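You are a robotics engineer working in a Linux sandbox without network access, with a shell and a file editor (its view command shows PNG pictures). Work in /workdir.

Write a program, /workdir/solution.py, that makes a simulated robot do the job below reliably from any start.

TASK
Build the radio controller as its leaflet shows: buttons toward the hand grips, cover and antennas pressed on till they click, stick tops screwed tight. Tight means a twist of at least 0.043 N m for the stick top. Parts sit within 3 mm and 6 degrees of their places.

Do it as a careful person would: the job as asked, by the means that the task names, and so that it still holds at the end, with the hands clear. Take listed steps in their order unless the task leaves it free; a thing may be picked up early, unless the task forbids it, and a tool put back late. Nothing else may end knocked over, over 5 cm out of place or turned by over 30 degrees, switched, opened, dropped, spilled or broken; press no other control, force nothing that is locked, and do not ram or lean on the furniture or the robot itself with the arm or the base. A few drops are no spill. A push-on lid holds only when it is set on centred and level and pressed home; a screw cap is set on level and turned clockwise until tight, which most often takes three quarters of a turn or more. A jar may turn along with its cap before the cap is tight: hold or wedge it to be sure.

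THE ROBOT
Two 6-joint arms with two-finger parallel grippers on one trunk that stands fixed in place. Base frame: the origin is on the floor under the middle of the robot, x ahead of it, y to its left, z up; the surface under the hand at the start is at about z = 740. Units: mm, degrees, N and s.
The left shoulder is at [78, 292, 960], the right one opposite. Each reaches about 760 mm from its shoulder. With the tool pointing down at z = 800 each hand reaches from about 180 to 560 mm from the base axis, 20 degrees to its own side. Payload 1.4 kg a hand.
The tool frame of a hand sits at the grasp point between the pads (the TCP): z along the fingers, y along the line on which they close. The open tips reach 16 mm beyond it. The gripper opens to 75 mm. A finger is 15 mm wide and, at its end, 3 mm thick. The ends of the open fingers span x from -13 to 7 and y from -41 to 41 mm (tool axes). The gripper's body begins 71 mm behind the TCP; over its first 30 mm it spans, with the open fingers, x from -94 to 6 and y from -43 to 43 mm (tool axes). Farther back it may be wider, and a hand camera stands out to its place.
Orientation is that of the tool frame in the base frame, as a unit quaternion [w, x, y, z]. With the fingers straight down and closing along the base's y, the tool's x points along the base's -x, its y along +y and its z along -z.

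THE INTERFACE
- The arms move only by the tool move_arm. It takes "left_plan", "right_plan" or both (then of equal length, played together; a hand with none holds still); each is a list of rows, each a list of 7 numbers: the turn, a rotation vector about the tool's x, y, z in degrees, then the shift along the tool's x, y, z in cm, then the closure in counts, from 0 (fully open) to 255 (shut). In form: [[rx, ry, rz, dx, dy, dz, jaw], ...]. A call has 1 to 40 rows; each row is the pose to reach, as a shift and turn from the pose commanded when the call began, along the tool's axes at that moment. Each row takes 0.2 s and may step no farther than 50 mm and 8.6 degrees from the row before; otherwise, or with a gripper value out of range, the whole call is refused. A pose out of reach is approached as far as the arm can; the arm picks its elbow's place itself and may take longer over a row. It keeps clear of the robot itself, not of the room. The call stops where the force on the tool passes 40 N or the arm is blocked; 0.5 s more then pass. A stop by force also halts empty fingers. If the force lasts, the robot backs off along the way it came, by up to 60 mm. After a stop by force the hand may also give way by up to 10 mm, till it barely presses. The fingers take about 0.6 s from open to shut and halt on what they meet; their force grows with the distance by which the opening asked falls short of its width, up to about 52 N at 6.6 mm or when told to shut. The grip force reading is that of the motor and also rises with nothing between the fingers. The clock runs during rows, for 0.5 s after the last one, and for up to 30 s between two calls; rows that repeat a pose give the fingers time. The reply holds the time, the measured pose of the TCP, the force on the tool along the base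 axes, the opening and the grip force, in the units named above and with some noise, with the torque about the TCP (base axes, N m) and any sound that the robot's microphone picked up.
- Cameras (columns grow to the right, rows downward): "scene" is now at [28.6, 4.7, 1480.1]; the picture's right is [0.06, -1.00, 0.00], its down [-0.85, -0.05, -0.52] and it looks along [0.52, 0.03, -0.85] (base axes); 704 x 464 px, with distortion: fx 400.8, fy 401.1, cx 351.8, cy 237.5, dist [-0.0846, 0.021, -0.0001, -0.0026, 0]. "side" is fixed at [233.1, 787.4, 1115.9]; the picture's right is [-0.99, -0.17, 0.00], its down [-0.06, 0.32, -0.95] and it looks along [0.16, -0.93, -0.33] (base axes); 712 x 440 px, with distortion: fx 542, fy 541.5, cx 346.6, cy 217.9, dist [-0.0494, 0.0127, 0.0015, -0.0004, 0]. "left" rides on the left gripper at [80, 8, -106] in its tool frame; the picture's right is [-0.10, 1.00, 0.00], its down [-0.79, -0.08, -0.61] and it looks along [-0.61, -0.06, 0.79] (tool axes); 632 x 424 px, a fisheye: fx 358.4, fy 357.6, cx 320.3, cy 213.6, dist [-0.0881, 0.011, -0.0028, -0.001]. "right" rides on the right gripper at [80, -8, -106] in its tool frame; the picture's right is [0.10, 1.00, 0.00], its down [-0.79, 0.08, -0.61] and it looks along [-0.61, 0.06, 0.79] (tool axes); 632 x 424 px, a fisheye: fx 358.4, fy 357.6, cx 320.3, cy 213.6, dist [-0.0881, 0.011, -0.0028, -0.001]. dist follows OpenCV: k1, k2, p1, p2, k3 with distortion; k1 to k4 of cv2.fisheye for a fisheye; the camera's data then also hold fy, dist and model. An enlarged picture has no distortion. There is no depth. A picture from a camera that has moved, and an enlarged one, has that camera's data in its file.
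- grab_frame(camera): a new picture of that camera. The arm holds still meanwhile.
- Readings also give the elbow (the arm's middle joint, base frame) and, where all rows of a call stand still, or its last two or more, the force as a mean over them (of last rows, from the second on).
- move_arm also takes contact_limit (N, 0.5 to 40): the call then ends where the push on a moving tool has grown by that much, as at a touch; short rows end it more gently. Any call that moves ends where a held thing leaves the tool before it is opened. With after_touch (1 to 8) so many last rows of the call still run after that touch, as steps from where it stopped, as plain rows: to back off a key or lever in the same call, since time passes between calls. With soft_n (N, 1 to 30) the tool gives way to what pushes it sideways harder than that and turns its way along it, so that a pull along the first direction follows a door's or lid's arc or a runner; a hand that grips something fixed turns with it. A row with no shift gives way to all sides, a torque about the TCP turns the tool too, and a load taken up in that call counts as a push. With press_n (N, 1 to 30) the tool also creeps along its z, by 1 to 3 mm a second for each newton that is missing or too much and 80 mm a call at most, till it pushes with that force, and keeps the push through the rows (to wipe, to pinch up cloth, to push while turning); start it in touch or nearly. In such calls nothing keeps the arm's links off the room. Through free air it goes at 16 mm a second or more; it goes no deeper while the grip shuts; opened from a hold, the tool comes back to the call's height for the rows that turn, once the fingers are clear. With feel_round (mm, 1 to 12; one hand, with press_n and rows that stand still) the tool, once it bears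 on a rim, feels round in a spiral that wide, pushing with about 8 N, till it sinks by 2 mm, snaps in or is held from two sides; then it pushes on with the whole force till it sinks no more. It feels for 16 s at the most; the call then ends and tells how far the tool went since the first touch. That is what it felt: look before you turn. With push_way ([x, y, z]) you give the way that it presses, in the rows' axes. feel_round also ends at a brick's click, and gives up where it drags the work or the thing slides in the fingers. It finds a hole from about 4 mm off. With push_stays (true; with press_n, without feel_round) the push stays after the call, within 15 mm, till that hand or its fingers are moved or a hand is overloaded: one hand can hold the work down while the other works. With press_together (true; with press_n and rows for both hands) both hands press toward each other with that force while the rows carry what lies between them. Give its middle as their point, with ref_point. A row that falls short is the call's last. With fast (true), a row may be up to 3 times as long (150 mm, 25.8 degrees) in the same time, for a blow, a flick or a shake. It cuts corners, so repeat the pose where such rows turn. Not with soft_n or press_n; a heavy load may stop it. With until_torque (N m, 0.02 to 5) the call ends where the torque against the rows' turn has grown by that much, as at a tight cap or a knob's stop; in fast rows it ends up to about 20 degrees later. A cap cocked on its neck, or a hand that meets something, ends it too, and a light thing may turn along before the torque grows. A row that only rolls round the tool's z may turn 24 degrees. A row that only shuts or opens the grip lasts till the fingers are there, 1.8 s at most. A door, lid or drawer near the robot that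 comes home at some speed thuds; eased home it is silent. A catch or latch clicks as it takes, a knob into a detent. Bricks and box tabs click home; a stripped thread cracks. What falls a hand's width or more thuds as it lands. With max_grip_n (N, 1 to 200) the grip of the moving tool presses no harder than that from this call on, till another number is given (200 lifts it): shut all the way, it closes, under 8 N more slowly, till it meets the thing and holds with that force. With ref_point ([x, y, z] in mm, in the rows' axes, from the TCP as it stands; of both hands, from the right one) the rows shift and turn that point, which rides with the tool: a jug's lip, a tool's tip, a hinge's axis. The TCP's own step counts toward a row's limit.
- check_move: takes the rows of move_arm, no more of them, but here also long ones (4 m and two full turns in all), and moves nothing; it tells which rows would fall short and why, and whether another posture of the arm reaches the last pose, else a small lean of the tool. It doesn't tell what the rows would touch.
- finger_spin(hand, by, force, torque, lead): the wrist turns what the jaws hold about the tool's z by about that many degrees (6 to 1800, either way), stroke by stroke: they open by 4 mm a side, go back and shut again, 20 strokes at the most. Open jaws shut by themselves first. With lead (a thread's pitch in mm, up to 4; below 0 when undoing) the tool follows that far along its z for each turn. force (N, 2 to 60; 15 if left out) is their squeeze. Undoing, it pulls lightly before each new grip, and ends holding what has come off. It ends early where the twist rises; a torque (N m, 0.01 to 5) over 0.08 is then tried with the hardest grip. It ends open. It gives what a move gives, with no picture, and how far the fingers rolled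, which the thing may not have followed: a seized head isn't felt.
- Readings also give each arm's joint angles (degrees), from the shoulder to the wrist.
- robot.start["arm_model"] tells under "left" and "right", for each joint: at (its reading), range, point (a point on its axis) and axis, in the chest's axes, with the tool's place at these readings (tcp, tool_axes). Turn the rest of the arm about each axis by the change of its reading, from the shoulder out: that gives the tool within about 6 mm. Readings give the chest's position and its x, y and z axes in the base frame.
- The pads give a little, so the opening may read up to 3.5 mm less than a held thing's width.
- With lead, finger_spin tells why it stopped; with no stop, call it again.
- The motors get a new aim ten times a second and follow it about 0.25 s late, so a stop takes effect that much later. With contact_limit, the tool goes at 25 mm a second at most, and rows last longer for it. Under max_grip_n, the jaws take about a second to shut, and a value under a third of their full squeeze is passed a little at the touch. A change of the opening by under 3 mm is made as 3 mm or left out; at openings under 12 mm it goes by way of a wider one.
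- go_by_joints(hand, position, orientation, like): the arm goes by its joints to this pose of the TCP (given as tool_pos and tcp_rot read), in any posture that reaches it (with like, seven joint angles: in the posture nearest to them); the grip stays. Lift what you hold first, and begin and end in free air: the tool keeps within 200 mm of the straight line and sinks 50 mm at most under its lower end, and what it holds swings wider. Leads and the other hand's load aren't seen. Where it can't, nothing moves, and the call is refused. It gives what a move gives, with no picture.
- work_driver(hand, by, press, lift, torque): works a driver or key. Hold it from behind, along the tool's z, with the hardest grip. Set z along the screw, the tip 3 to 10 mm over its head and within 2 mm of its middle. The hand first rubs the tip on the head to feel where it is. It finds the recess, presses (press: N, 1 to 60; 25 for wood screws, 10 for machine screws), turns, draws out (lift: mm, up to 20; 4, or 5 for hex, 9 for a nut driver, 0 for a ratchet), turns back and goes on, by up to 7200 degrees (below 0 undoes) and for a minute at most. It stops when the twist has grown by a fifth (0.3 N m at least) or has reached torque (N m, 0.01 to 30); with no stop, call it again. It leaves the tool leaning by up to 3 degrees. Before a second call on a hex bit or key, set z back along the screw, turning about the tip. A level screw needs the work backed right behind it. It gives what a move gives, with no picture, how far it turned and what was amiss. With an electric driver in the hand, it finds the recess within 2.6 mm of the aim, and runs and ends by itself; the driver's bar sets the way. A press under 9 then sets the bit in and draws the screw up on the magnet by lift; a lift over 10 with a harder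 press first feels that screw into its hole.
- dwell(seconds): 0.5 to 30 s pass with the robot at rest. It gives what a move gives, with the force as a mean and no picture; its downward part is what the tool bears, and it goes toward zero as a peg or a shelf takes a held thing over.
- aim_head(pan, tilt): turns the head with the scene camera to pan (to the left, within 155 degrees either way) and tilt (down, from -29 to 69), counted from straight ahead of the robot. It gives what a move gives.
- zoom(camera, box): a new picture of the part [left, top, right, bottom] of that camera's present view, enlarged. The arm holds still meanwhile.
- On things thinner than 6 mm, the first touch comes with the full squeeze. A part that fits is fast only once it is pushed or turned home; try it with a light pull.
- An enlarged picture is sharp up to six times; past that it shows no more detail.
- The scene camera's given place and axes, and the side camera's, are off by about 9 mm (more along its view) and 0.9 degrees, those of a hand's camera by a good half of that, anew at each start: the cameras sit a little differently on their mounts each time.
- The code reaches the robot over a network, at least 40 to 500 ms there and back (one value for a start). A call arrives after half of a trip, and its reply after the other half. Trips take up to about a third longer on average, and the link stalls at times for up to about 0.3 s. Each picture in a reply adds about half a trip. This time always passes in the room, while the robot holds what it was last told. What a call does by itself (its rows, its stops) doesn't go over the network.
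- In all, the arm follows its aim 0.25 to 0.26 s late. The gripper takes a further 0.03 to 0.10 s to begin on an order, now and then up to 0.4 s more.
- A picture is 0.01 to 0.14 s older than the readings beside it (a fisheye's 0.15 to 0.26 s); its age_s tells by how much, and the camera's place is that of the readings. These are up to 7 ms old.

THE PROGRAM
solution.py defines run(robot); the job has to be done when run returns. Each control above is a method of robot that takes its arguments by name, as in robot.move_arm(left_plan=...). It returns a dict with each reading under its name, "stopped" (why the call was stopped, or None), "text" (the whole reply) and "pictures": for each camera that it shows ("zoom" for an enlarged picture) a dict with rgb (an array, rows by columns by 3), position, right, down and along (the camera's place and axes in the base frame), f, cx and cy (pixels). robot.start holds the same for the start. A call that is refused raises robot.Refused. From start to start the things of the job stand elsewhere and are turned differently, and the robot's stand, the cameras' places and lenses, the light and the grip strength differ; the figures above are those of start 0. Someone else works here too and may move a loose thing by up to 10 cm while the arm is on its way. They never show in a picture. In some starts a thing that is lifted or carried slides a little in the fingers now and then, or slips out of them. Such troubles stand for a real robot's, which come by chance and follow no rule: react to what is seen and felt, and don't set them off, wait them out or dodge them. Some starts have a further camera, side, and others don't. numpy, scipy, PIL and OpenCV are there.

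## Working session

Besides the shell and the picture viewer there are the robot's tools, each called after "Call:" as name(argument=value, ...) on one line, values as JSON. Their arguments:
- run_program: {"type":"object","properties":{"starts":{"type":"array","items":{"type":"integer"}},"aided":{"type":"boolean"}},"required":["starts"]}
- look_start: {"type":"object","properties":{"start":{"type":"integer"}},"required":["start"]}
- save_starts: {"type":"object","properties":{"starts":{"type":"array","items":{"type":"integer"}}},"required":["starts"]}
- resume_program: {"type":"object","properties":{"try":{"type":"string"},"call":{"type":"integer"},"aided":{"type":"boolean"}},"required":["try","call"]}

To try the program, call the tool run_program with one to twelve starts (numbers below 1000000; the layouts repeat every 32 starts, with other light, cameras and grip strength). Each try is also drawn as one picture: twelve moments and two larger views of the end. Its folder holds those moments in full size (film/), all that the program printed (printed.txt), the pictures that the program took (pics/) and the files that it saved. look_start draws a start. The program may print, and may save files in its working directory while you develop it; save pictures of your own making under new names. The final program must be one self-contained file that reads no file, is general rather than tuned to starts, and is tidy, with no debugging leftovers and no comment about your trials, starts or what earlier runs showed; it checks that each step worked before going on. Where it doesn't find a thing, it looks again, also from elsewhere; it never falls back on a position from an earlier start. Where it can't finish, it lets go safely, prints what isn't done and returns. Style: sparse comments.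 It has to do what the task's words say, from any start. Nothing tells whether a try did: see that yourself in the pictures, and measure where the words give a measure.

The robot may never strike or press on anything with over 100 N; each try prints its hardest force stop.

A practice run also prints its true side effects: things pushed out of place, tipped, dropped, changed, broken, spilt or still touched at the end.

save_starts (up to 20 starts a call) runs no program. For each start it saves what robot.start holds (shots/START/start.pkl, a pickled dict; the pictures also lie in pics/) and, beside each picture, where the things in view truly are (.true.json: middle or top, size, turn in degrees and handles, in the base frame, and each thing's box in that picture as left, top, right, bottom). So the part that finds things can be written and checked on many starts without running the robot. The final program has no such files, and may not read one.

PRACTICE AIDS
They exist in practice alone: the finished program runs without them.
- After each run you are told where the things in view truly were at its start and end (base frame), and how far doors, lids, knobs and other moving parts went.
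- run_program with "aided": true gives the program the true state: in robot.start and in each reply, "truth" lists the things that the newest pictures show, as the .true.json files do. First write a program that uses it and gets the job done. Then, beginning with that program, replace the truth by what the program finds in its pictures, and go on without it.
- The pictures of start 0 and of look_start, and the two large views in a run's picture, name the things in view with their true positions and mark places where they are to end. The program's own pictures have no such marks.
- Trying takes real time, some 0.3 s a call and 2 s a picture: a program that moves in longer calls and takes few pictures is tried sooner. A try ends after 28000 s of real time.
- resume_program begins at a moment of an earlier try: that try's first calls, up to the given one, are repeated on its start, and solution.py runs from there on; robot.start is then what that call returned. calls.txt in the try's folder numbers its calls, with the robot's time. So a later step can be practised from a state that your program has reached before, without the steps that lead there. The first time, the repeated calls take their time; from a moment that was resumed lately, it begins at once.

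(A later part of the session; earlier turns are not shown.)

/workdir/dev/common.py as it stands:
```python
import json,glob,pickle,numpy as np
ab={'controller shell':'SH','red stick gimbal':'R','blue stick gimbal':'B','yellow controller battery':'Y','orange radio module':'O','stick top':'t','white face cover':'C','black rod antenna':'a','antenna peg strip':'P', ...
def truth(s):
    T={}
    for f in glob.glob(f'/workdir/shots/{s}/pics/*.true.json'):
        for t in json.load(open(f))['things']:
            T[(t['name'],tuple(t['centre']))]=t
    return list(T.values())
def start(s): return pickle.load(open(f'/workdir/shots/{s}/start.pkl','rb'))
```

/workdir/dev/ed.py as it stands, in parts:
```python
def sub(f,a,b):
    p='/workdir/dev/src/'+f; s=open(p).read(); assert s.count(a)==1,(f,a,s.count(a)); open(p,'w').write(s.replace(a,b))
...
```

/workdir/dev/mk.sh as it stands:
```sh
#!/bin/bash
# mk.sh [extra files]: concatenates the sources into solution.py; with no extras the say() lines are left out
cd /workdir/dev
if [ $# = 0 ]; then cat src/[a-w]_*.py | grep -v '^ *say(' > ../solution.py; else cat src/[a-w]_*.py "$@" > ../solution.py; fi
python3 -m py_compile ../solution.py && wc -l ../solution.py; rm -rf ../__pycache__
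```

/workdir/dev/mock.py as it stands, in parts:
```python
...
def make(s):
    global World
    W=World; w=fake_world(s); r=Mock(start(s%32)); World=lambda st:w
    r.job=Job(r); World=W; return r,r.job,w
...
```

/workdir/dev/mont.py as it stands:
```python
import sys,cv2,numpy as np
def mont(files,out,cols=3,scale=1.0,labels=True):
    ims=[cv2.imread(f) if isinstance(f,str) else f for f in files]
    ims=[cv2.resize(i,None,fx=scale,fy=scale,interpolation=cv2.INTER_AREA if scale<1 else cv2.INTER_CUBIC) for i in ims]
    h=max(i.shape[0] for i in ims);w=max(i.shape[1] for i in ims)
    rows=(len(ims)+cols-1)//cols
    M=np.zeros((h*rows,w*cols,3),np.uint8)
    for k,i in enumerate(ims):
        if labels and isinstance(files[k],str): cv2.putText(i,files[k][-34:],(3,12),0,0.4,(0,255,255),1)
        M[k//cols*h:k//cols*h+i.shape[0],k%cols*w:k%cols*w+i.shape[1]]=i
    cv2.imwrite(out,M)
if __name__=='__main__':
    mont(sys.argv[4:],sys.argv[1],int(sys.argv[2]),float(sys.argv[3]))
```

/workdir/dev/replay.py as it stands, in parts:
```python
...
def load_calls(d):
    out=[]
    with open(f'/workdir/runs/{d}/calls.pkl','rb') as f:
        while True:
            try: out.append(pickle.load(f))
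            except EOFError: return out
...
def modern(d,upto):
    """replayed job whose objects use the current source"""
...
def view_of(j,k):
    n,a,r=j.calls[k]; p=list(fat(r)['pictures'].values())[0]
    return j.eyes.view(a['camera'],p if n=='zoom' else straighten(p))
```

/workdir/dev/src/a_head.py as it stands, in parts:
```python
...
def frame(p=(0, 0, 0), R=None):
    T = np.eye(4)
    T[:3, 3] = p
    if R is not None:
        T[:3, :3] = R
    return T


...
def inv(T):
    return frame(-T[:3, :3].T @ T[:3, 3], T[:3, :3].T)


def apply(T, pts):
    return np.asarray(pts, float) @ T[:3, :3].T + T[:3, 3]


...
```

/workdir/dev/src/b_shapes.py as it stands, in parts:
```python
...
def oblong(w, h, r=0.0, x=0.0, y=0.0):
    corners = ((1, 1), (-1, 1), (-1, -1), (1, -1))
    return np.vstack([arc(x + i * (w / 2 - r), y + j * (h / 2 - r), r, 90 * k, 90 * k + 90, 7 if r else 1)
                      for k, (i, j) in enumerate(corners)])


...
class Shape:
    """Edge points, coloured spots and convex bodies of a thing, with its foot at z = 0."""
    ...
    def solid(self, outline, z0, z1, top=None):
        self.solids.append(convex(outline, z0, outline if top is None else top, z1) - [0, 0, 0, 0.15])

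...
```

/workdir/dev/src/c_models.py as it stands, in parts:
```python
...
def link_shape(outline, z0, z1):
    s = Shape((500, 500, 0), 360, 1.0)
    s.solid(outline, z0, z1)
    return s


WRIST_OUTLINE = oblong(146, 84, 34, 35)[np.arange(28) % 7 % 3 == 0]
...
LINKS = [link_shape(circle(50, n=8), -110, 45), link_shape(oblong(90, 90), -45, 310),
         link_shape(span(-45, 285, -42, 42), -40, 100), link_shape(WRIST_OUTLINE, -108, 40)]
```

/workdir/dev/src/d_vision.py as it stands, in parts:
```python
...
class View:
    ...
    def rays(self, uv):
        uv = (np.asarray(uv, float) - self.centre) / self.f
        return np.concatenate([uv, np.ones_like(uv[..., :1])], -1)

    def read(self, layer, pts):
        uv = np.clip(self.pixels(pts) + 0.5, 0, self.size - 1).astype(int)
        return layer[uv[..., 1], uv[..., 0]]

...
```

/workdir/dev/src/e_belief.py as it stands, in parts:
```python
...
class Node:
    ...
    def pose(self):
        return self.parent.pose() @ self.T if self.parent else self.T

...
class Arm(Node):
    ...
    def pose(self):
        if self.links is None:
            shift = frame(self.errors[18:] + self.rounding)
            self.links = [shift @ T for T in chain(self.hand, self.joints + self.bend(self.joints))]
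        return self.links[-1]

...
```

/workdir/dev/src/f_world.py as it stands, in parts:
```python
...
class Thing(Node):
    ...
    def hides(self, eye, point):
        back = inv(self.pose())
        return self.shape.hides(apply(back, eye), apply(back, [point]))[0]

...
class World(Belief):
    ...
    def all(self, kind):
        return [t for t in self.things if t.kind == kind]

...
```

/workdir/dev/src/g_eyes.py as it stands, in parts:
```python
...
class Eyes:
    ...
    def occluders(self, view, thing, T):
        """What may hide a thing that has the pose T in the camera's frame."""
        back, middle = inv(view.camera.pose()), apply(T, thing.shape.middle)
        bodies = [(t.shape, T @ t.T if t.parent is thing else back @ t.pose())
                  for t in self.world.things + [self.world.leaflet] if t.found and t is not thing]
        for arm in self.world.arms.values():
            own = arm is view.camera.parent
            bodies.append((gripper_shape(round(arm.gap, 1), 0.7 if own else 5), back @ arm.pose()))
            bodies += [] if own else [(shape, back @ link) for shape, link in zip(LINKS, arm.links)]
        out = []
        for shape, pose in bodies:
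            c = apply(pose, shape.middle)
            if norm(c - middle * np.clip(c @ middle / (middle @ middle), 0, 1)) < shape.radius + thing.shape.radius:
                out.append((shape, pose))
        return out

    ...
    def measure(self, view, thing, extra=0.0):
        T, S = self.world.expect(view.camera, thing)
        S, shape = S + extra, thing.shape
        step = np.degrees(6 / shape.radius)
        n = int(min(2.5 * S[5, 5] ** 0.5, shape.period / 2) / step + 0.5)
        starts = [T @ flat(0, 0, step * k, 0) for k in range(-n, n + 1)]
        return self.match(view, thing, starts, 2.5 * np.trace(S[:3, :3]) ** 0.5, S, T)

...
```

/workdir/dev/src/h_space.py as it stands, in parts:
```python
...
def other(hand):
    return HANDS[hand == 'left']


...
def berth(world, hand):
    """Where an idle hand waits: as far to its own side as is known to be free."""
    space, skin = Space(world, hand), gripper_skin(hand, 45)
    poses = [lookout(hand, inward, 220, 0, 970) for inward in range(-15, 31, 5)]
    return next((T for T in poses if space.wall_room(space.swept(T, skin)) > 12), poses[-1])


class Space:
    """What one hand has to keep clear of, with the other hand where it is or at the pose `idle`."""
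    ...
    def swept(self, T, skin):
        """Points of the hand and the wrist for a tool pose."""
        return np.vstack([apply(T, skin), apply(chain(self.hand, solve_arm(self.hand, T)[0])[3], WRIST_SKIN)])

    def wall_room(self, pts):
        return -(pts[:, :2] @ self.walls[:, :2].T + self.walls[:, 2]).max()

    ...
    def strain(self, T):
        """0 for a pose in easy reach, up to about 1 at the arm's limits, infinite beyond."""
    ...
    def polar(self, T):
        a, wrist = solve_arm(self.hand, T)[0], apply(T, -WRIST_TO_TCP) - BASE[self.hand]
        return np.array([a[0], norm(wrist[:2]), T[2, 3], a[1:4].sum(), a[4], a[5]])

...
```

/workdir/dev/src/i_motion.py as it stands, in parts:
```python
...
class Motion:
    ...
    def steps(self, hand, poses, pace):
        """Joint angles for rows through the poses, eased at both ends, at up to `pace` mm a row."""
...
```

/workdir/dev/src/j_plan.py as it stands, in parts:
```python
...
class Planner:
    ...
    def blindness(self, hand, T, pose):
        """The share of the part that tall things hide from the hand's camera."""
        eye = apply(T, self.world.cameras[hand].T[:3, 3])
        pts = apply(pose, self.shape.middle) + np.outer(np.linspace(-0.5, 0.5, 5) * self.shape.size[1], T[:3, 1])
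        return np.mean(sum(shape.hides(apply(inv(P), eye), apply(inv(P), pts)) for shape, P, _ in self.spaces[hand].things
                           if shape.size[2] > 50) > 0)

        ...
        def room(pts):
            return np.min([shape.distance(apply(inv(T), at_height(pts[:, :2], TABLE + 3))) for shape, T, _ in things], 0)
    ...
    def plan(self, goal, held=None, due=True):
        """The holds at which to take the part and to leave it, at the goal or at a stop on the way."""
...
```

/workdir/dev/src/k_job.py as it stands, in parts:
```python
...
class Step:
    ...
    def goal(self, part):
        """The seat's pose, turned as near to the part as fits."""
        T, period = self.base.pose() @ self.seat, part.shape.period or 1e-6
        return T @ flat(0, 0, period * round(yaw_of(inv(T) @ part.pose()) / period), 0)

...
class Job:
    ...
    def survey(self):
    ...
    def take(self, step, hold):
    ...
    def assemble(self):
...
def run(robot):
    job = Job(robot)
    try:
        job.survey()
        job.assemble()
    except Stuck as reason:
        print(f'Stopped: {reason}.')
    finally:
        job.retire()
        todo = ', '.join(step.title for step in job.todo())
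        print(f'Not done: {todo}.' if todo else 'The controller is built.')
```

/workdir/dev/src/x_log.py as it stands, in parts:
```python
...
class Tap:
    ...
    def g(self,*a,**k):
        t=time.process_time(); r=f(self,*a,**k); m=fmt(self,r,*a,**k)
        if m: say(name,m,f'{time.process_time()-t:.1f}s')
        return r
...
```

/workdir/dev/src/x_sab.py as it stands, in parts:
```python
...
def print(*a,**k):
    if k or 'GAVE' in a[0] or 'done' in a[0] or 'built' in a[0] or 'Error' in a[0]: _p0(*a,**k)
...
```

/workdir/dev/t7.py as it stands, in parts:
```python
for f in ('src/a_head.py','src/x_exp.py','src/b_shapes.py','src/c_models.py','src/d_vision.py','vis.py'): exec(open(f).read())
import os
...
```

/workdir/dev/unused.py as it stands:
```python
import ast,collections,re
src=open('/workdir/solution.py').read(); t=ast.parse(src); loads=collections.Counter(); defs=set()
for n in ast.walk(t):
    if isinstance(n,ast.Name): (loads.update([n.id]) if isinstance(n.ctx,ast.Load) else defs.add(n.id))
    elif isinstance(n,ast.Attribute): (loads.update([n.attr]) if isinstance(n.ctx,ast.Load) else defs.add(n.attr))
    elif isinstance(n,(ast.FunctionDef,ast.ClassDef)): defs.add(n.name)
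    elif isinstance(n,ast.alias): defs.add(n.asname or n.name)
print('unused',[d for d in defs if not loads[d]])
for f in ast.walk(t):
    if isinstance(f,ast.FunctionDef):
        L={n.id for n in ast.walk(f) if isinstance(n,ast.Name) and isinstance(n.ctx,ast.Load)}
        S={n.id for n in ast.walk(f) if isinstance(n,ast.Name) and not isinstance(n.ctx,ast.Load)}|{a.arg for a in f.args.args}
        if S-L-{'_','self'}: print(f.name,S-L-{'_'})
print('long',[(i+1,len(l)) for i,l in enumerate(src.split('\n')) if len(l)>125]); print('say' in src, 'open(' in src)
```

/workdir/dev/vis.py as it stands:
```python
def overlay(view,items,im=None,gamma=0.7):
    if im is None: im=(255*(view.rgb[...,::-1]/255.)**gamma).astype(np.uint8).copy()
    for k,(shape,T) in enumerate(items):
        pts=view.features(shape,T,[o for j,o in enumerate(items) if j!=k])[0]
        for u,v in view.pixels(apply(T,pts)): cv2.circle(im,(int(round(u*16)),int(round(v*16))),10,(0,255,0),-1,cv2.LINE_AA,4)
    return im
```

View /workdir/view/odd1.png

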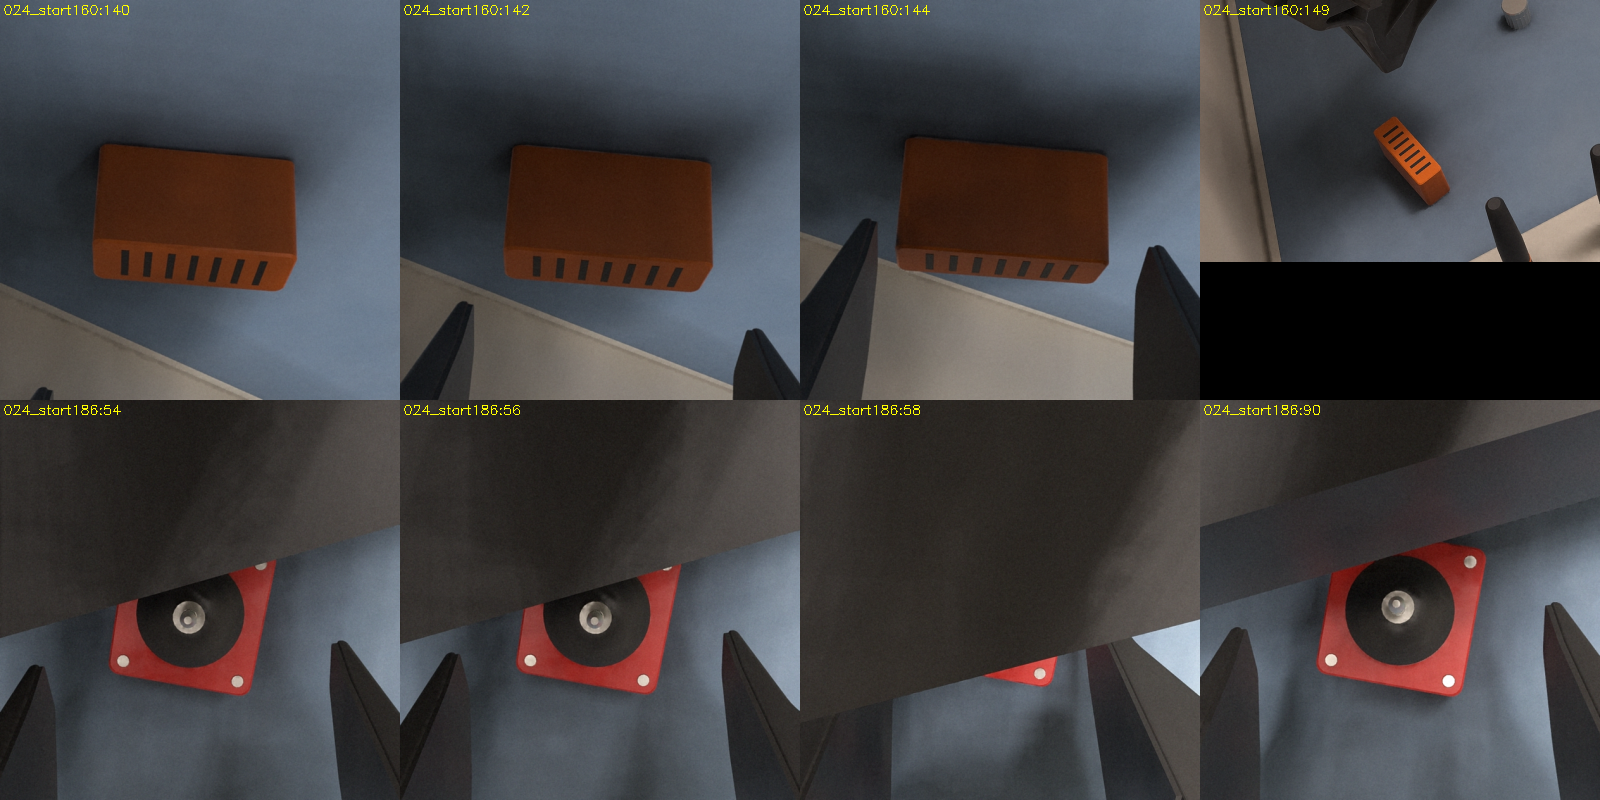

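```bash
cd /workdir/dev; cat lib.py; cat > t50.py <<'EOF'
exec(open('lib.py').read()); exec(open('replay.py').read())
edges={54:[((0,637),(400,523))],56:[((400,643),(800,531))],58:[((800,722),(1200,619))],90:[((1200,609),(1600,497)),((1200,527),(1600,409))]}
for i,(k,ls) in enumerate(edges.items()):
    j=modern('024_start186',k); v=view_of(j,k); C=v.camera.pose(); s=v.size.max()/400
    print(k,'cam',C[:3,3],v.size)
    for l in ls:
        for p in l:
            r=C[:3,:3]@v.rays(((p[0]-400*i)*s,(p[1]-400)*s))
            print('   ',[ (z,(C[:3,3]+r*(z-C[2,3])/r[2]).round(1)[:2]) for z in (802,826,849,860)])
EOF
OMP_NUM_THREADS=1 python t50.py
```

```text
import glob,os,pickle,time,sys
for f in sorted(glob.glob('/workdir/dev/src/[a-w]_*.py')): exec(compile(open(f).read(),f,'exec'))
exec(open('/workdir/dev/vis.py').read())
np.set_printoptions(precision=2,suppress=True,linewidth=170)
from mont import mont
from common import truth,start,ab
54 cam [160.54 252.14 946.62] [632 632]
    [(802, array([163.2, 205. ])), (826, array([162.7, 212.8])), (849, array([162.3, 220.3])), (860, array([162.1, 223.9]))]
    [(802, array([163. , 291.9])), (826, array([162.6, 285.3])), (849, array([162.2, 279. ])), (860, array([162. , 275.9]))]
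56 cam [159.15 251.02 932.37] [632 632]
    [(802, array([163.2, 203.4])), (826, array([162.4, 212.2])), (849, array([161.7, 220.6])), (860, array([161.4, 224.6]))]
    [(802, array([163.5, 289.1])), (826, array([162.7, 282.1])), (849, array([161.9, 275.3])), (860, array([161.6, 272.1]))]
58 cam [151.57 249.87 891.56] [632 632]
    [(802, array([176.8, 200.5])), (826, array([170.1, 213.8])), (849, array([163.6, 226.4])), (860, array([160.5, 232.5]))]
    [(802, array([176.8, 282.5])), (826, array([170.1, 273.7])), (849, array([163.6, 265.4])), (860, array([160.5, 261.4]))]
90 cam [187.67 247.82 949.61] [632 632]
    [(802, array([163.1, 204.3])), (826, array([167.1, 211.4])), (849, array([170.9, 218.1])), (860, array([172.7, 221.4]))]
    [(802, array([163.4, 291. ])), (826, array([167.3, 284. ])), (849, array([171.1, 277.2])), (860, array([172.9, 274. ]))]
    [(802, array([146.4, 209. ])), (826, array([153.1, 215.3])), (849, array([159.6, 221.4])), (860, array([162.6, 224.3]))]
    [(802, array([146.2, 295.5])), (826, array([152.9, 287.7])), (849, array([159.4, 280.3])), (860, array([162.5, 276.8]))]
```

View /workdir/runs/024_start186/film.png

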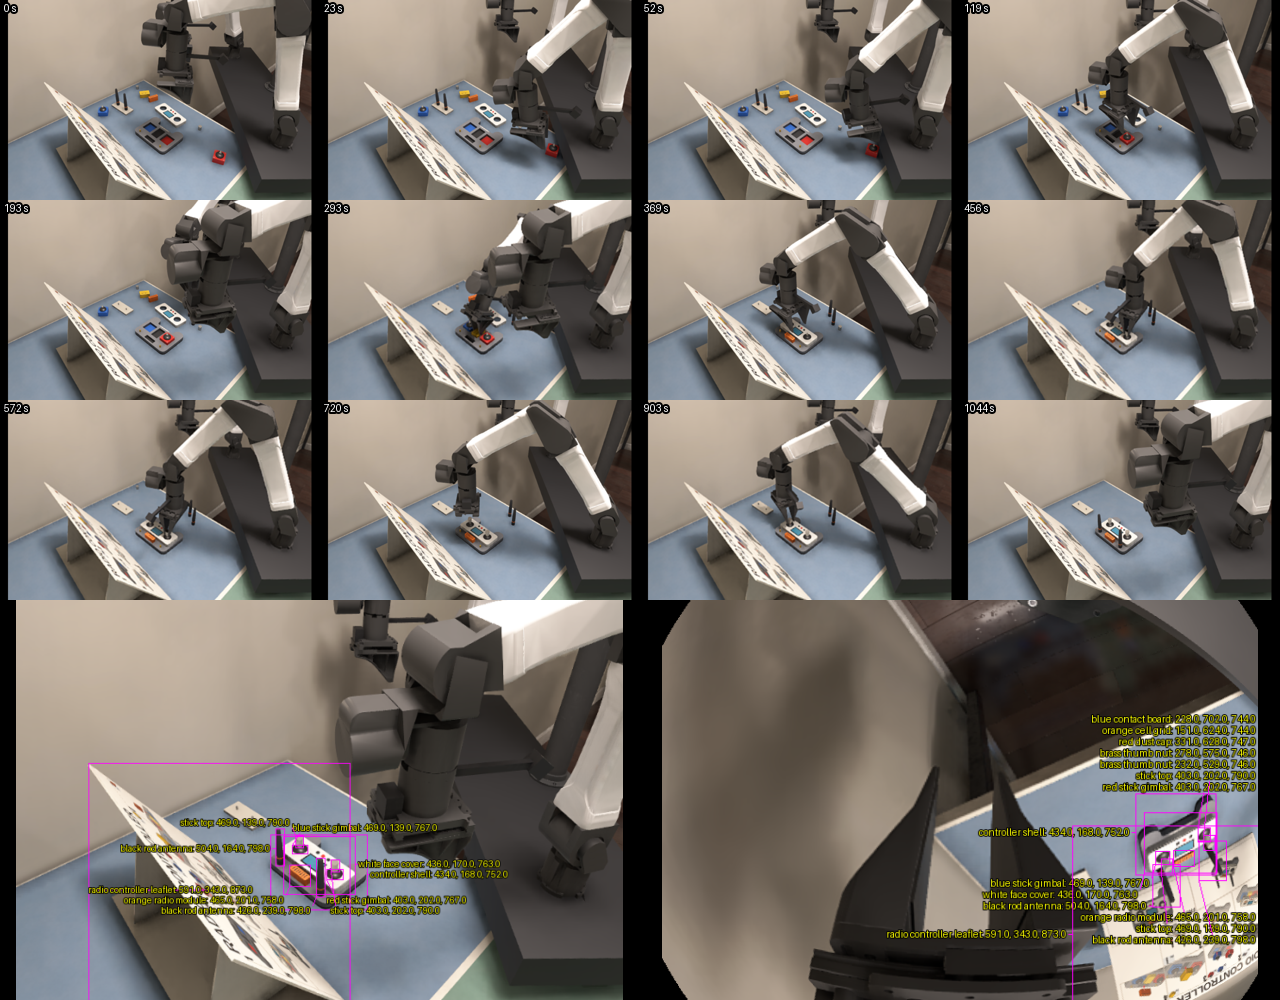

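View /workdir/start0/pics/000_scene.png

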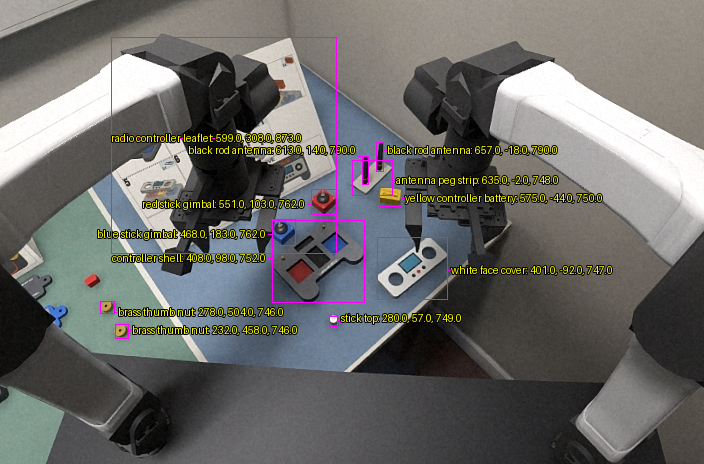

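```bash
cd /workdir/dev; cat > t51.py <<'EOF'
exec(open('lib.py').read()); exec(open('replay.py').read())
C=load_calls('024_start160')
for k in (143,145,146,159,160):
    n,a,r=C[k]; print(k,n,{q:v for q,v in a.items() if 'plan' not in q},[ (q,r['right_'+q]) for q in ('tool_pos','force','finger_gap','grip_force')],r['t'])
EOF
OMP_NUM_THREADS=1 python t51.py; for d in ../runs/02[0134]_*; do grep -A14 "PLAN take module" $d/log.txt | grep "PLAN take\|held\|TROUBLE" | sed 's/  */ /g' | tr '\n' ' ' | cut -c1-230; echo " $(basename $d)"; done | grep " 44 "
```

```text
143 move_arm {} [('tool_pos', [598.6, -116.6, 775.5]), ('force', [-0.1, -0.5, 1.4]), ('finger_gap', 53.7), ('grip_force', 0.0)] 134.5
145 move_arm {'max_grip_n': 200} [('tool_pos', [597.6, -116.6, 772.2]), ('force', [-1.2, -0.6, 0.3]), ('finger_gap', 0.0), ('grip_force', 38.4)] 136.2
146 move_arm {} [('tool_pos', [598.0, -116.6, 772.6]), ('force', [-1.8, 0.6, 0.0]), ('finger_gap', 0.0), ('grip_force', 38.0)] 137.8
159 move_arm {} [('tool_pos', [613.9, -98.0, 773.8]), ('force', [-8.5, -3.2, -0.1]), ('finger_gap', 53.7), ('grip_force', 0.1)] 149.9
160 move_arm {'max_grip_n': 200} [('tool_pos', [615.0, -98.5, 775.0]), ('force', [3.9, 1.6, 0.6]), ('finger_gap', 42.8), ('grip_force', 52.2)] 151.1
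[146] PLAN take module right 30 44 0 0 0 0.6 False [159] held [ 1.22 0.07 1.11 0.26 0.62 -0.25] 42.9 0 
[158] PLAN take module right 30 44 0 0 0 0.6 False [171] held [-0.31 -0.11 -0.47 0.18 -1.56 0.03] 42.7 0 
[160] PLAN take module right -24 44 3.079918494539193 -14 0 2.5 False [171] held [ 0.18 -0.07 0.57 -0.07 -0.07 -0.14] 44.1 3.079918494539193 [181] PLAN take module right 0 44 0 0 0 0.1 False [192] held [-0.56 -0.03 2.32 0.15 0.3 -
[166] PLAN take module left 45 14 0 0 0 1.2 False [179] held [ 0.03 -0.02 1.84 0.05 -0.36 -0.1 ] 13.1 0 [189] PLAN take module left 0 44 0 0 0 0.1 False [201] held [ 1.16 0.02 1.81 0.07 0.44 -0.14] 42.9 0 
[137] PLAN take module right 36 44 0 0 0 0.8 False [150] held [ 1.1 -0.14 0.35 -0.03 -1.07 0.17] 42.6 0 
[229] PLAN take module left 16 44 0 0 0 0.7 False [242] held [ 2.93 -0.01 3.02 -0.02 -1.7 -0.02] 42.9 0 
[180] PLAN take module right 0 44 0 0 0 0.1 False [185] TROUBLE things have been moved [188] PLAN take module right 8 14 0 0 0 0.2 False [199] held [-0.05 -0.06 1.48 0.04 0.21 0. ] 13.0 0 
[191] PLAN take module right 8 44 0 0 0 0.2 False [203] held [ 0.23 -0.01 -0.4 -0.04 0.29 -0.05] 42.9 0 
[148] PLAN take module left 30 44 0 0 0 0.9 False [159] held [ 0.24 0. 0.37 -0.04 -1.63 -0.01] 42.9 0 
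[155] PLAN take module right 36 44 0 0 0 2.1 False [168] held [ 1.69 -0.04 0.45 -0.01 -1.28 0.04] 42.8 0 
[186] PLAN take module left 0 44 0 0 0 0.1 False [197] held [ 0.02 -0.03 0.26 -0.04 0.49 -0.09] 42.9 0 
[163] PLAN take module right 0 44 0 0 0 0.1 False [174] held [ 0.75 0. -0.82 0.2 0.3 -0.13] 43.0 0 
[138] PLAN take module right 51 44 0 0 0 1.8 False [152] held [ 0.13 -0.04 -0.06 0.02 -2.41 -0.13] 42.7 0 [163] PLAN take module left 8 44 0 0 0 0.2 False [177] held [-0.63 -0.02 0.19 0.06 0.19 -0.01] 43.0 0 
[132] PLAN take module right 16 44 0 0 0 0.3 False [143] held [-0.03 -0.07 -1.14 0.01 0.17 -0.03] 42.8 0 
[139] PLAN take module right 16 44 0 0 0 0.3 False [150] held [ 0.65 -0.18 -1.13 -0.11 -1.97 0.11] 42.8 0 
[134] PLAN take module right 51 44 0 0 0 1.9 False [148] held [ 1.04 -0.05 -0.2 0.12 -2.2 -0.27] 42.8 0 [159] PLAN take module left 8 44 0 0 0 0.2 False [172] held [ 0.26 -0.04 -0.09 -0.12 0.22 0.09] 43.0 0 
[143] PLAN take module right 41 14 1.0 0 0 2.6 False [157] held [-1.99 -0.14 -0.7 -0.25 -0.46 0.05] 12.7 1.0 [167] PLAN take module left 0 44 0 0 0 0.1 False [180] held [-0.09 0.05 0.11 0.02 0.28 0.04] 42.9 0 
[167] PLAN take module left 23 44 0 0 0 1.3 False [179] held [ 1.4 -0.05 0.42 -0.09 -1.56 -0.05] 42.9 0 
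[153] PLAN take module right 0 44 0 0 0 0.1 False [166] held [ 0.04 -0. 1.43 0.03 0.18 -0.04] 42.8 0 [178] PLAN take module left 0 44 0 0 0 0.1 False [191] held [ 0.12 -0.04 0.43 -0.12 0.16 -0.01] 43.0 0 
[131] PLAN take module right 0 44 0 0 0 0.1 False [143] held [ 0.78 0.05 -1.11 0.43 0.51 -0.14] 42.9 0 
[143] PLAN take module right 30 44 0 0 0 0.6 False [154] held [ 0. 0.03 0.62 0.35 -1.87 -0.22] 42.8 0 
[136] PLAN take module right 8 14 0 0 0 0.2 False [149] held [-0.81 -0. -1.77 -0.2 0.02 0.04] 12.9 0 [159] PLAN take module left 0 44 0 0 0 0.1 False [173] held [-0.95 0.05 0.16 -0.03 0.13 0.05] 42.9 0 
[135] PLAN take module right 36 44 0 0 0 1.9 False [145] TROUBLE the fingers missed the module [149] PLAN take module right 36 44 0 0 0 1.5 False [162] held [ 0.92 -1.77 0.19 0.37 1.7 -0.1 ] 42.8 0 
[131] PLAN take module right 16 44 0 0 0 0.3 False [144] held [-0.72 -0.18 -0.24 -0.37 0.21 0.18] 42.8 0 
[170] PLAN take module left 30 44 0 0 0 0.9 False [181] held [-0.06 -0. -0.53 -0.05 -1.23 -0.02] 42.9 0 
[144] PLAN take module right 30 44 0 0 0 0.6 False [157] held [ 0.26 -0.03 0.15 -0.09 0.53 -0.06] 42.5 0 
[150] PLAN take module right 30 44 0 0 0 0.6 False [163] held [-0.25 0. -0.61 0.14 -1.62 -0.05] 42.6 0 
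[157] PLAN take module right -24 44 3.079918494539193 -14 0 2.6 False [169] held [ 0.08 -0. 0.99 0.05 0.08 -0.15] 44.2 3.079918494539193 [180] PLAN take module right 0 14 0 0 0 0.1 False [191] held [ 1.24 -0.08 0.52 -0.08 0.15 -0.
[153] PLAN take module left 45 14 0 0 0 1.2 False [166] held [-0.42 0.17 -0.76 -0.01 0.56 0.04] 13.0 0 [176] PLAN take module left 0 44 0 0 0 0.1 False [187] held [-0.8 0.02 0.12 -0.11 0.38 0. ] 43.0 0 
[284] PLAN take module left 16 44 0 0 0 0.7 False [298] held [ 1.86 0.02 2.13 -0.11 -1.53 -0.1 ] 42.9 0 
[155] PLAN take module right 0 44 0 0 0 0.1 False [166] held [ 0.41 -0.01 0.29 -0.06 0.12 0.01] 42.9 0 
```

```bash
cd /workdir/dev; cat ed.py; cat > /tmp/e.py <<'EOF'
exec(open('ed.py').read())
sub('c_models.py',"    s = Shape((500, 500, 0), 360, 1.0)\n    s.solid(outline, z0, z1)","    s = Shape((620, 620, z0 + z1), 360, 1.0)\n    s.solid(outline, z0, z1)")
sub('c_models.py',"link_shape(WRIST_OUTLINE, -108, 40)]","link_shape(WRIST_OUTLINE, -108, 40)]\nBASE_PLATE = link_shape(oblong(300, 800), -30, 30), frame((13, 0, 827))")
sub('g_eyes.py',"""                  for t in self.world.things + [self.world.leaflet] if t.found and t is not thing]
""","""                  for t in self.world.things + [self.world.leaflet] if t.found and t is not thing]
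        bodies.append((BASE_PLATE[0], back @ BASE_PLATE[1]))
""")
sub('j_plan.py',"""        return np.mean(sum(shape.hides(apply(inv(P), eye), apply(inv(P), pts)) for shape, P, _ in self.spaces[hand].things
                           if shape.size[2] > 50) > 0)""","""        screens = [BASE_PLATE] + [(shape, P) for shape, P, _ in self.spaces[hand].things if shape.size[2] > 50]
        return np.mean(sum(shape.hides(apply(inv(P), eye), apply(inv(P), pts)) for shape, P in screens) > 0)""")
EOF
cp -r src /tmp/src_before_plate; python /tmp/e.py; sed -i 's/Shape((620, 620, z0 + z1), 360, 1.0)/Shape((620, 620, 0), 360, 1.0)/' src/c_models.py; diff -r /tmp/src_before_plate src; cat mock.py | head -120
```

```text
def sub(f,a,b):
    p='/workdir/dev/src/'+f; s=open(p).read(); assert s.count(a)==1,(f,a,s.count(a)); open(p,'w').write(s.replace(a,b))
def cut(f,a,b,new):
    p='/workdir/dev/src/'+f; s=open(p).read(); i=s.index(a); k=s.index(b,i) if b else len(s); open(p,'w').write(s[:i]+new+s[k:])
diff -r /tmp/src_before_plate/c_models.py src/c_models.py
195c195
<     s = Shape((500, 500, 0), 360, 1.0)
---
>     s = Shape((620, 620, 0), 360, 1.0)
203a204
> BASE_PLATE = link_shape(oblong(300, 800), -30, 30), frame((13, 0, 827))
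diff -r /tmp/src_before_plate/g_eyes.py src/g_eyes.py
105a106
>         bodies.append((BASE_PLATE[0], back @ BASE_PLATE[1]))
diff -r /tmp/src_before_plate/j_plan.py src/j_plan.py
116,117c116,117
<         return np.mean(sum(shape.hides(apply(inv(P), eye), apply(inv(P), pts)) for shape, P, _ in self.spaces[hand].things
<                            if shape.size[2] > 50) > 0)
---
>         screens = [BASE_PLATE] + [(shape, P) for shape, P, _ in self.spaces[hand].things if shape.size[2] > 50]
>         return np.mean(sum(shape.hides(apply(inv(P), eye), apply(inv(P), pts)) for shape, P in screens) > 0)
# kinematic dry run of the whole job with perfect sight: mock.py layouts...
exec(open('lib.py').read()); exec(open('fakeworld.py').read())
VERB=os.environ.get('V'); OUT=[]
def say(*a):
    if VERB: print(*a)
    if a[0]=='PLAN take': OUT.append(f"{a[1][:3]}:{a[2][0]}{a[3]}{'~' if a[5] else ''}{'R%d'%a[7] if a[7] else ''}{'L' if a[9] else ''}")
    if a[0]=='PLAN leave' and not a[2]: OUT[-1]+='>' if a[3]<np.inf else '<'
    if a[0]=='TROUBLE': OUT.append(f'[{a[1]}]')
def joints_to_reading(hand, a):
    s = -1 if hand == 'left' else 1
    return [float(v) for v in (s * a[0], a[1], 0, a[2] + 90, a[3] + 90, 90 - s * a[4], -s * a[5])]
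class Mock:
    class Refused(Exception): pass
    def __init__(s,st):
        s.start=st; s.r={k:v for k,v in st.items() if k!='pictures'}; s.t=0; s.n=0
        s.T={h:chain(h,joints_from_reading(h,st[h+'_joint angles']))[-1] for h in HANDS}
    def move_arm(s,**k):
        h='left' if 'left_plan' in k else 'right'; rows=k[h+'_plan']; T0=last=s.T[h]; assert 1<=len(rows)<=40; q=joints_from_reading(h,s.r[h+'_joint angles'])
        for row in rows:
            T=T0@frame(np.array(row[3:6])*10,turn(row[:3])); d,a=gap_between(last,T); last=T
            if d>50 or a>8.6: raise s.Refused(f'step {d:.1f} {a:.1f}')
            aim=solve_arm(h,T)[0]; q=np.clip(q,aim-BAND,aim+BAND)
        s.T[h]=T; s.t+=0.2*len(rows)+0.8; s.n+=1
        gap=75*(1-row[6]/255) if row[6]<255 else s.job.hold.grasp.width-1
        s.r.update({h+'_joint angles':joints_to_reading(h,q),h+'_tool_pos':chain(h,q)[-1][:3,3],h+'_finger_gap':gap,h+'_force':np.zeros(3),h+'_moment':np.array([0,0,s.twist()]),'stopped':None,'text':''})
        return s.r
def _tw(s):
    st=s.job.step
    return .15 if st and st.kind=='top' and st.part and st.error(st.part)[2]+THREAD<0.5 else .02
Mock.twist=_tw
def press(s,hand,point,force,rows=4): s.clicks+=force>20
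Motion.press=press; Eyes.zoom=lambda *a:True; Eyes.track=lambda *a:True; Eyes.shows=lambda *a:1; Eyes.scan=lambda *a:None; Eyes.calibrate=lambda *a:None
def make(s):
    global World
    W=World; w=fake_world(s); r=Mock(start(s%32)); World=lambda st:w
    r.job=Job(r); World=W; return r,r.job,w
def go(r,j):
    import io
    OUT.clear(); t0=time.time()
    with contextlib.redirect_stdout(sys.stdout if VERB else io.StringIO()):
        try: j.survey(); j.assemble()
        except Stuck as e: OUT.append(f'STUCK {e}')
        j.retire()
    o=[x for k,x in enumerate(OUT) if x not in OUT[max(k-2,0):k] or x[0]!='[']
    return ' '.join(o)+f' | {r.t:.0f}s sim {time.time()-t0:.0f}s cpu'
if __name__=='__main__':
    for s in map(int,sys.argv[1:]):
        r,j,w=make(s); print(s,go(r,j),flush=True)
```

```bash
cd /workdir/dev; cat > t52.py <<'EOF'
exec(open('lib.py').read()); exec(open('replay.py').read())
def say(*a): pass
j=modern('024_start186',50); w=j.world; red=w.all('red')[0]
way=Planner(w,red).plan(j.steps[0].goal(red)); g=way.take.grasp; print(way.cost,way.take.cost,g.tilt,g.skew,g.roll,g.slack)
for k in (54,56,58,80,90,94):
    j=modern('024_start186',k-1); w=j.world; red=w.all('red')[0]; v=view_of(j,k)
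    f=j.eyes.measure(v,red); print(k,f and (round(f.edges,2),round(f.colour,2),round(f.seen,2)))
EOF
OMP_NUM_THREADS=1 python t52.py; (OMP_NUM_THREADS=1 WALL=740 python mock.py $(seq 0 15) > /tmp/m1.txt 2>&1 &  OMP_NUM_THREADS=1 WALL=740 python mock.py $(seq 16 31) > /tmp/m2.txt 2>&1; wait); cat /tmp/m1.txt /tmp/m2.txt | cut -c1-260
```

```text
7.254625734741858 2.5429552727204063 -30 14 0 8.037173501428562
54 (0.95, 1.0, np.float64(0.63))
56 (0.95, 1.0, np.float64(0.61))
58 None
80 None
90 (0.94, 1.0, np.float64(0.85))
94 (0.94, 0.97, np.float64(0.76))
0 red:l-12 blu:l0 bat:r30 mod:r51> mod:l0 cov:l30 top:l0 top:r-12 ant:l36 ant:r45> ant:l0 | 781s sim 21s cpu
1 red:l0 blu:r-12 bat:r8 mod:r16 cov:r-20~> cov:l16 top:l-24 top:r0 ant:r0 ant:r0 | 742s sim 18s cpu
2 red:l-24~> red:l8 [the left arm has no clear way] red:l23 blu:l-24 bat:r23 mod:l30 cov:l0 top:l0 top:r-12 ant:l0 ant:l23 | 753s sim 19s cpu
3 red:l0 blu:l0 bat:r30 mod:r8 cov:r30 top:r0 top:l8 ant:r0 ant:r-12 | 731s sim 21s cpu
4 red:l-12 blu:l0 bat:l36 mod:r16 cov:l-12 top:r0 top:l23 ant:l-12 ant:l30 | 730s sim 19s cpu
5 red:l0 blu:l8 bat:l0 mod:r51> mod:l8 cov:r23 top:l0 top:r48> top:l0 ant:r30 ant:r30 | 786s sim 24s cpu
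6 red:l0 blu:l0 bat:r30 mod:r30 cov:l0 top:l0 top:r54> top:l0 ant:l30 ant:l36 | 740s sim 19s cpu
7 red:l0 blu:l16 bat:r23 mod:r54~> mod:l0 cov:l8 top:r54> top:l0 top:r30 ant:r30 ant:r36 | 810s sim 26s cpu
8 red:r0 blu:r0 bat:r0 mod:r16 cov:r-20~> cov:r0 top:r-12 top:r51> top:r0 ant:r0 ant:r0 | 747s sim 16s cpu
9 red:l0 blu:l0 bat:l-12 mod:l30 cov:r0> cov:l0 top:l36 top:l-12 ant:l0 ant:l-12 | 733s sim 17s cpu
10 red:l0 blu:l0 bat:r23 mod:r30 cov:l0 top:l0 top:r-12 ant:l36 ant:r51> ant:l0 | 760s sim 21s cpu
11 red:l0 blu:l0 bat:l-12 mod:l0 cov:l0 top:l0 top:r30 ant:l30 ant:l41 | 707s sim 16s cpu
12 red:l0 blu:l23 ant:r41> bat:l56~> bat:l0 mod:r30 cov:r30> cov:l8 top:l0 top:l-12 ant:l0 ant:r45 | 875s sim 34s cpu
13 red:r0 blu:r0 bat:r0 mod:r-24> mod:r0 cov:r-20~> cov:r0 ant:r0> top:r-24 top:r54> top:r0 ant:r0 ant:r0 | 792s sim 43s cpu
14 red:l0 blu:r23 bat:l0 mod:r58> mod:l16 cov:l16 top:r-12 top:r23 ant:r30 ant:r30 | 818s sim 18s cpu
15 red:l0 blu:l0 bat:r23 mod:l45> mod:l0 cov:l16 top:l-12 top:r41> top:l0 ant:l-12 ant:r30 | 772s sim 26s cpu
16 red:l0 blu:l-12 bat:l16 mod:r16 cov:r23 top:l0 top:r54> top:l0 ant:l0 ant:r0 | 747s sim 24s cpu
17 red:l0 blu:l-12 bat:r30 mod:l-12 cov:l8 top:l0 top:l0 ant:l-12 ant:l23 | 714s sim 14s cpu
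18 red:l-12 blu:l0 bat:l0 mod:r41~> mod:l0 cov:l-12> cov:l0 top:r23> top:l0 top:r54> top:l0 ant:r30 ant:r8 | 831s sim 31s cpu
19 red:l-12 blu:l0 bat:r0> bat:l0 mod:l23 cov:r0> cov:l0 top:l51> top:l0 top:r54> top:l0 ant:l-12 ant:l30 | 813s sim 28s cpu
20 red:l-12 blu:l0 bat:r16 mod:l30 cov:r8 top:r51> top:l0 top:r56~R-14> top:l0 ant:r0 ant:r-12 | 804s sim 28s cpu
21 red:l-24 blu:l-12 bat:l16 mod:r0> mod:l0 cov:r0> cov:l0 top:r30 top:r-30 ant:l0 ant:l-12 | 784s sim 21s cpu
22 red:l0 blu:l16 bat:r23 mod:r36 cov:r0> cov:l0 top:l-12 top:l41> top:l0 ant:l-12 ant:l23 | 759s sim 23s cpu
23 red:r0 blu:r0 bat:r51~> bat:r0 mod:r0 cov:r0 top:r0 top:r16 ant:r0 ant:r0 | 729s sim 24s cpu
24 red:l0 blu:l0 bat:l0 mod:r36 cov:l16 top:l0 top:r30 ant:l30 ant:l48> ant:l0 | 745s sim 20s cpu
25 red:l0 blu:l0 bat:r-30> bat:l0 mod:r8 cov:r23 top:l0 top:r0 ant:l23 ant:l30 | 758s sim 19s cpu
26 red:l-12 ant:l30> ant:r41> blu:l51> blu:l0 bat:l30 mod:l16 cov:l0~> cov:l0 top:l-12 top:r54> top:l0 ant:l0 ant:l0 | 830s sim 49s cpu
27 red:l0 blu:l30 bat:r30 mod:l30 cov:l23 top:r30 top:r-12 ant:r51> ant:l23 ant:r60> ant:r30 | 859s sim 19s cpu
28 red:l8 blu:r0 ant:r8> bat:r-24~> bat:r0 mod:r0 cov:r-20~> cov:l16 top:r0 top:r-24 ant:r0 ant:r0 | 779s sim 36s cpu
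29 red:l0 blu:l23 bat:r-12 mod:r30 cov:r-12 top:r48> top:l0 top:r-24 ant:r51> ant:l0 ant:r51> ant:l23 | 883s sim 23s cpu
30 red:l0 blu:l0 bat:r0 mod:r-12> mod:l0 cov:r0 top:l0 ant:r41> top:r51> top:l0 ant:l0 ant:l30 | 809s sim 36s cpu
31 red:r0 blu:r0 bat:r0 mod:r-12 cov:r0 top:r-30 top:r0 ant:r0 ant:r0 | 703s sim 14s cpu
```

```bash
cd /workdir/dev; (V=1 OMP_NUM_THREADS=1 WALL=740 python mock.py 2 | head -20) & (sed 's#/workdir/dev/src/#/tmp/src_before_plate/#' lib.py > /tmp/lib_old.py; sed "s#open('lib.py')#open('/tmp/lib_old.py')#" mock.py > /tmp/mock_old.py; OMP_NUM_THREADS=1 WALL=740 python /tmp/mock_old.py 2 21 28 > /tmp/old.txt); wait; cat /tmp/old.txt
```

```text
PLAN take red left -24 40 8.037173501428562 -14 0 2.4 False
before grip [-0.09  0.08  0.02 -0.03 -0.03 -0.  ]
held [ 0.14 -0.34 -0.2   3.26  0.09 -7.3 ] 39 8.037173501428562
PLAN leave red False 5.409156908672857 2.213890874224028 [373. -49. 740.]
PLAN take red left 8 40 0 0 0 0.8 False
red gimbal: the left arm has no clear way
TROUBLE the left arm has no clear way
PLAN take red left 23 40 0 0 0 0.5 False
before grip [-0.  0.  0. -0.  0.  0.]
held [-0. -0.  0. -0.  0.  0.] 39 0
PLAN leave red True 1.3420961295218297 1.3420961295218297 [369.09 181.25 744.9 ]
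hover 10 [ 0.  0. 21.  0. -0. -0.]
hover 4 [ 0.  0. 15.  0. -0. -0.]
in [ 0.  0.  7.  0. -0. -0.] [0. 0. 0.]
in [ 0.  0.  7.  0. -0. -0.] [0. 0. 0.]
seen [ 0.  0.  7.  0. -0. -0.]
press 4 [0. 0. 0.] [ 0.   0.  -1.5  0.  -0.  -0. ]
depth [ 0.   0.  -1.5  0.  -0.  -0. ]
RESULT red [ 0. -0.  0.  0.  0. -0.] True True False
PLAN take blue left -24 40 0 0 0 0.5 FalseTraceback (most recent call last):
  File "/tmp/mock_old.py", line 2, in <module>
    exec(open('/tmp/lib_old.py').read()); exec(open('fakeworld.py').read())
    ~~~~^^^^^^^^^^^^^^^^^^^^^^^^^^^^^^^^
  File "<string>", line 5, in <module>
ModuleNotFoundError: No module named 'mont'
```

```bash
cd /workdir/dev; PYTHONPATH=/workdir/dev OMP_NUM_THREADS=1 WALL=740 python /tmp/mock_old.py 2 21 28 &
cat > t53.py <<'EOF'
src=open('mock.py').read().split("if __name__")[0]; exec(src)
r,j,w=make(2)
route=Space.route
def rt(s,goal,skin,gap,laden):
    p=route(s,goal,skin,gap,laden)
    if p is None:
        ends=s.arm.pose(),goal
        print('from',s.polar(ends[0]),ends[0][:3,3],'to',s.polar(goal),goal[:3,3])
        print('rooms',[[round(s.room(s.swept(T,skin),[b]),1) for b in s.tall] for T in ends],'wall',[s.wall_room(s.swept(T,skin)) for T in ends],'strain',[s.strain(T) for T in ends])
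        print('other',w.arms[other(s.hand)].pose()[:3,3],berth(w,other(s.hand))[:3,3])
        raise SystemExit
    return p
Space.route=rt
j.survey(); j.assemble()
EOF
OMP_NUM_THREADS=1 WALL=740 python t53.py; wait
```

```text
from [-33.48 457.44 817.53   1.13 -24.06  87.23] [378.05 -39.73 817.53] to [-45.99 463.5  824.72   2.22   7.69 106.14] [371.81 -51.06 824.72]
rooms [[30, 30, 30, 30], [30, np.float64(-15.0), 30, 30]] wall [np.float64(96.26166199109605), np.float64(80.59713812693275)] strain [np.float64(0.0), np.float64(0.0)]
other [ 272.5  -243.06  970.  ] [ 272.5  -243.06  970.  ]Traceback (most recent call last):
  File "/tmp/mock_old.py", line 2, in <module>
    exec(open('/tmp/lib_old.py').read()); exec(open('fakeworld.py').read())
    ~~~~^^^^^^^^^^^^^^^^^^^^^^^^^^^^^^^^
  File "<string>", line 2, in <module>
  File "/tmp/src_before_plate/a_head.py", line 7, in <module>
    import cv2
ModuleNotFoundError: No module named 'cv2'
```

```bash
cd /workdir/dev; cat > /tmp/e.py <<'EOF'
exec(open('ed.py').read())
sub('k_job.py',"    except Stuck as reason:\n        print(f'Stopped","    except (Stuck, robot.Refused) as reason:\n        print(f'Stopped")
EOF
python /tmp/e.py; ./mk.sh; python unused.py; grep -n "say(\|open(\|pickle\|truth" ../solution.py
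```

```text
2263 ../solution.py
unused ['_']
long [(1392, 126), (1619, 129), (1762, 127)]
False False
```

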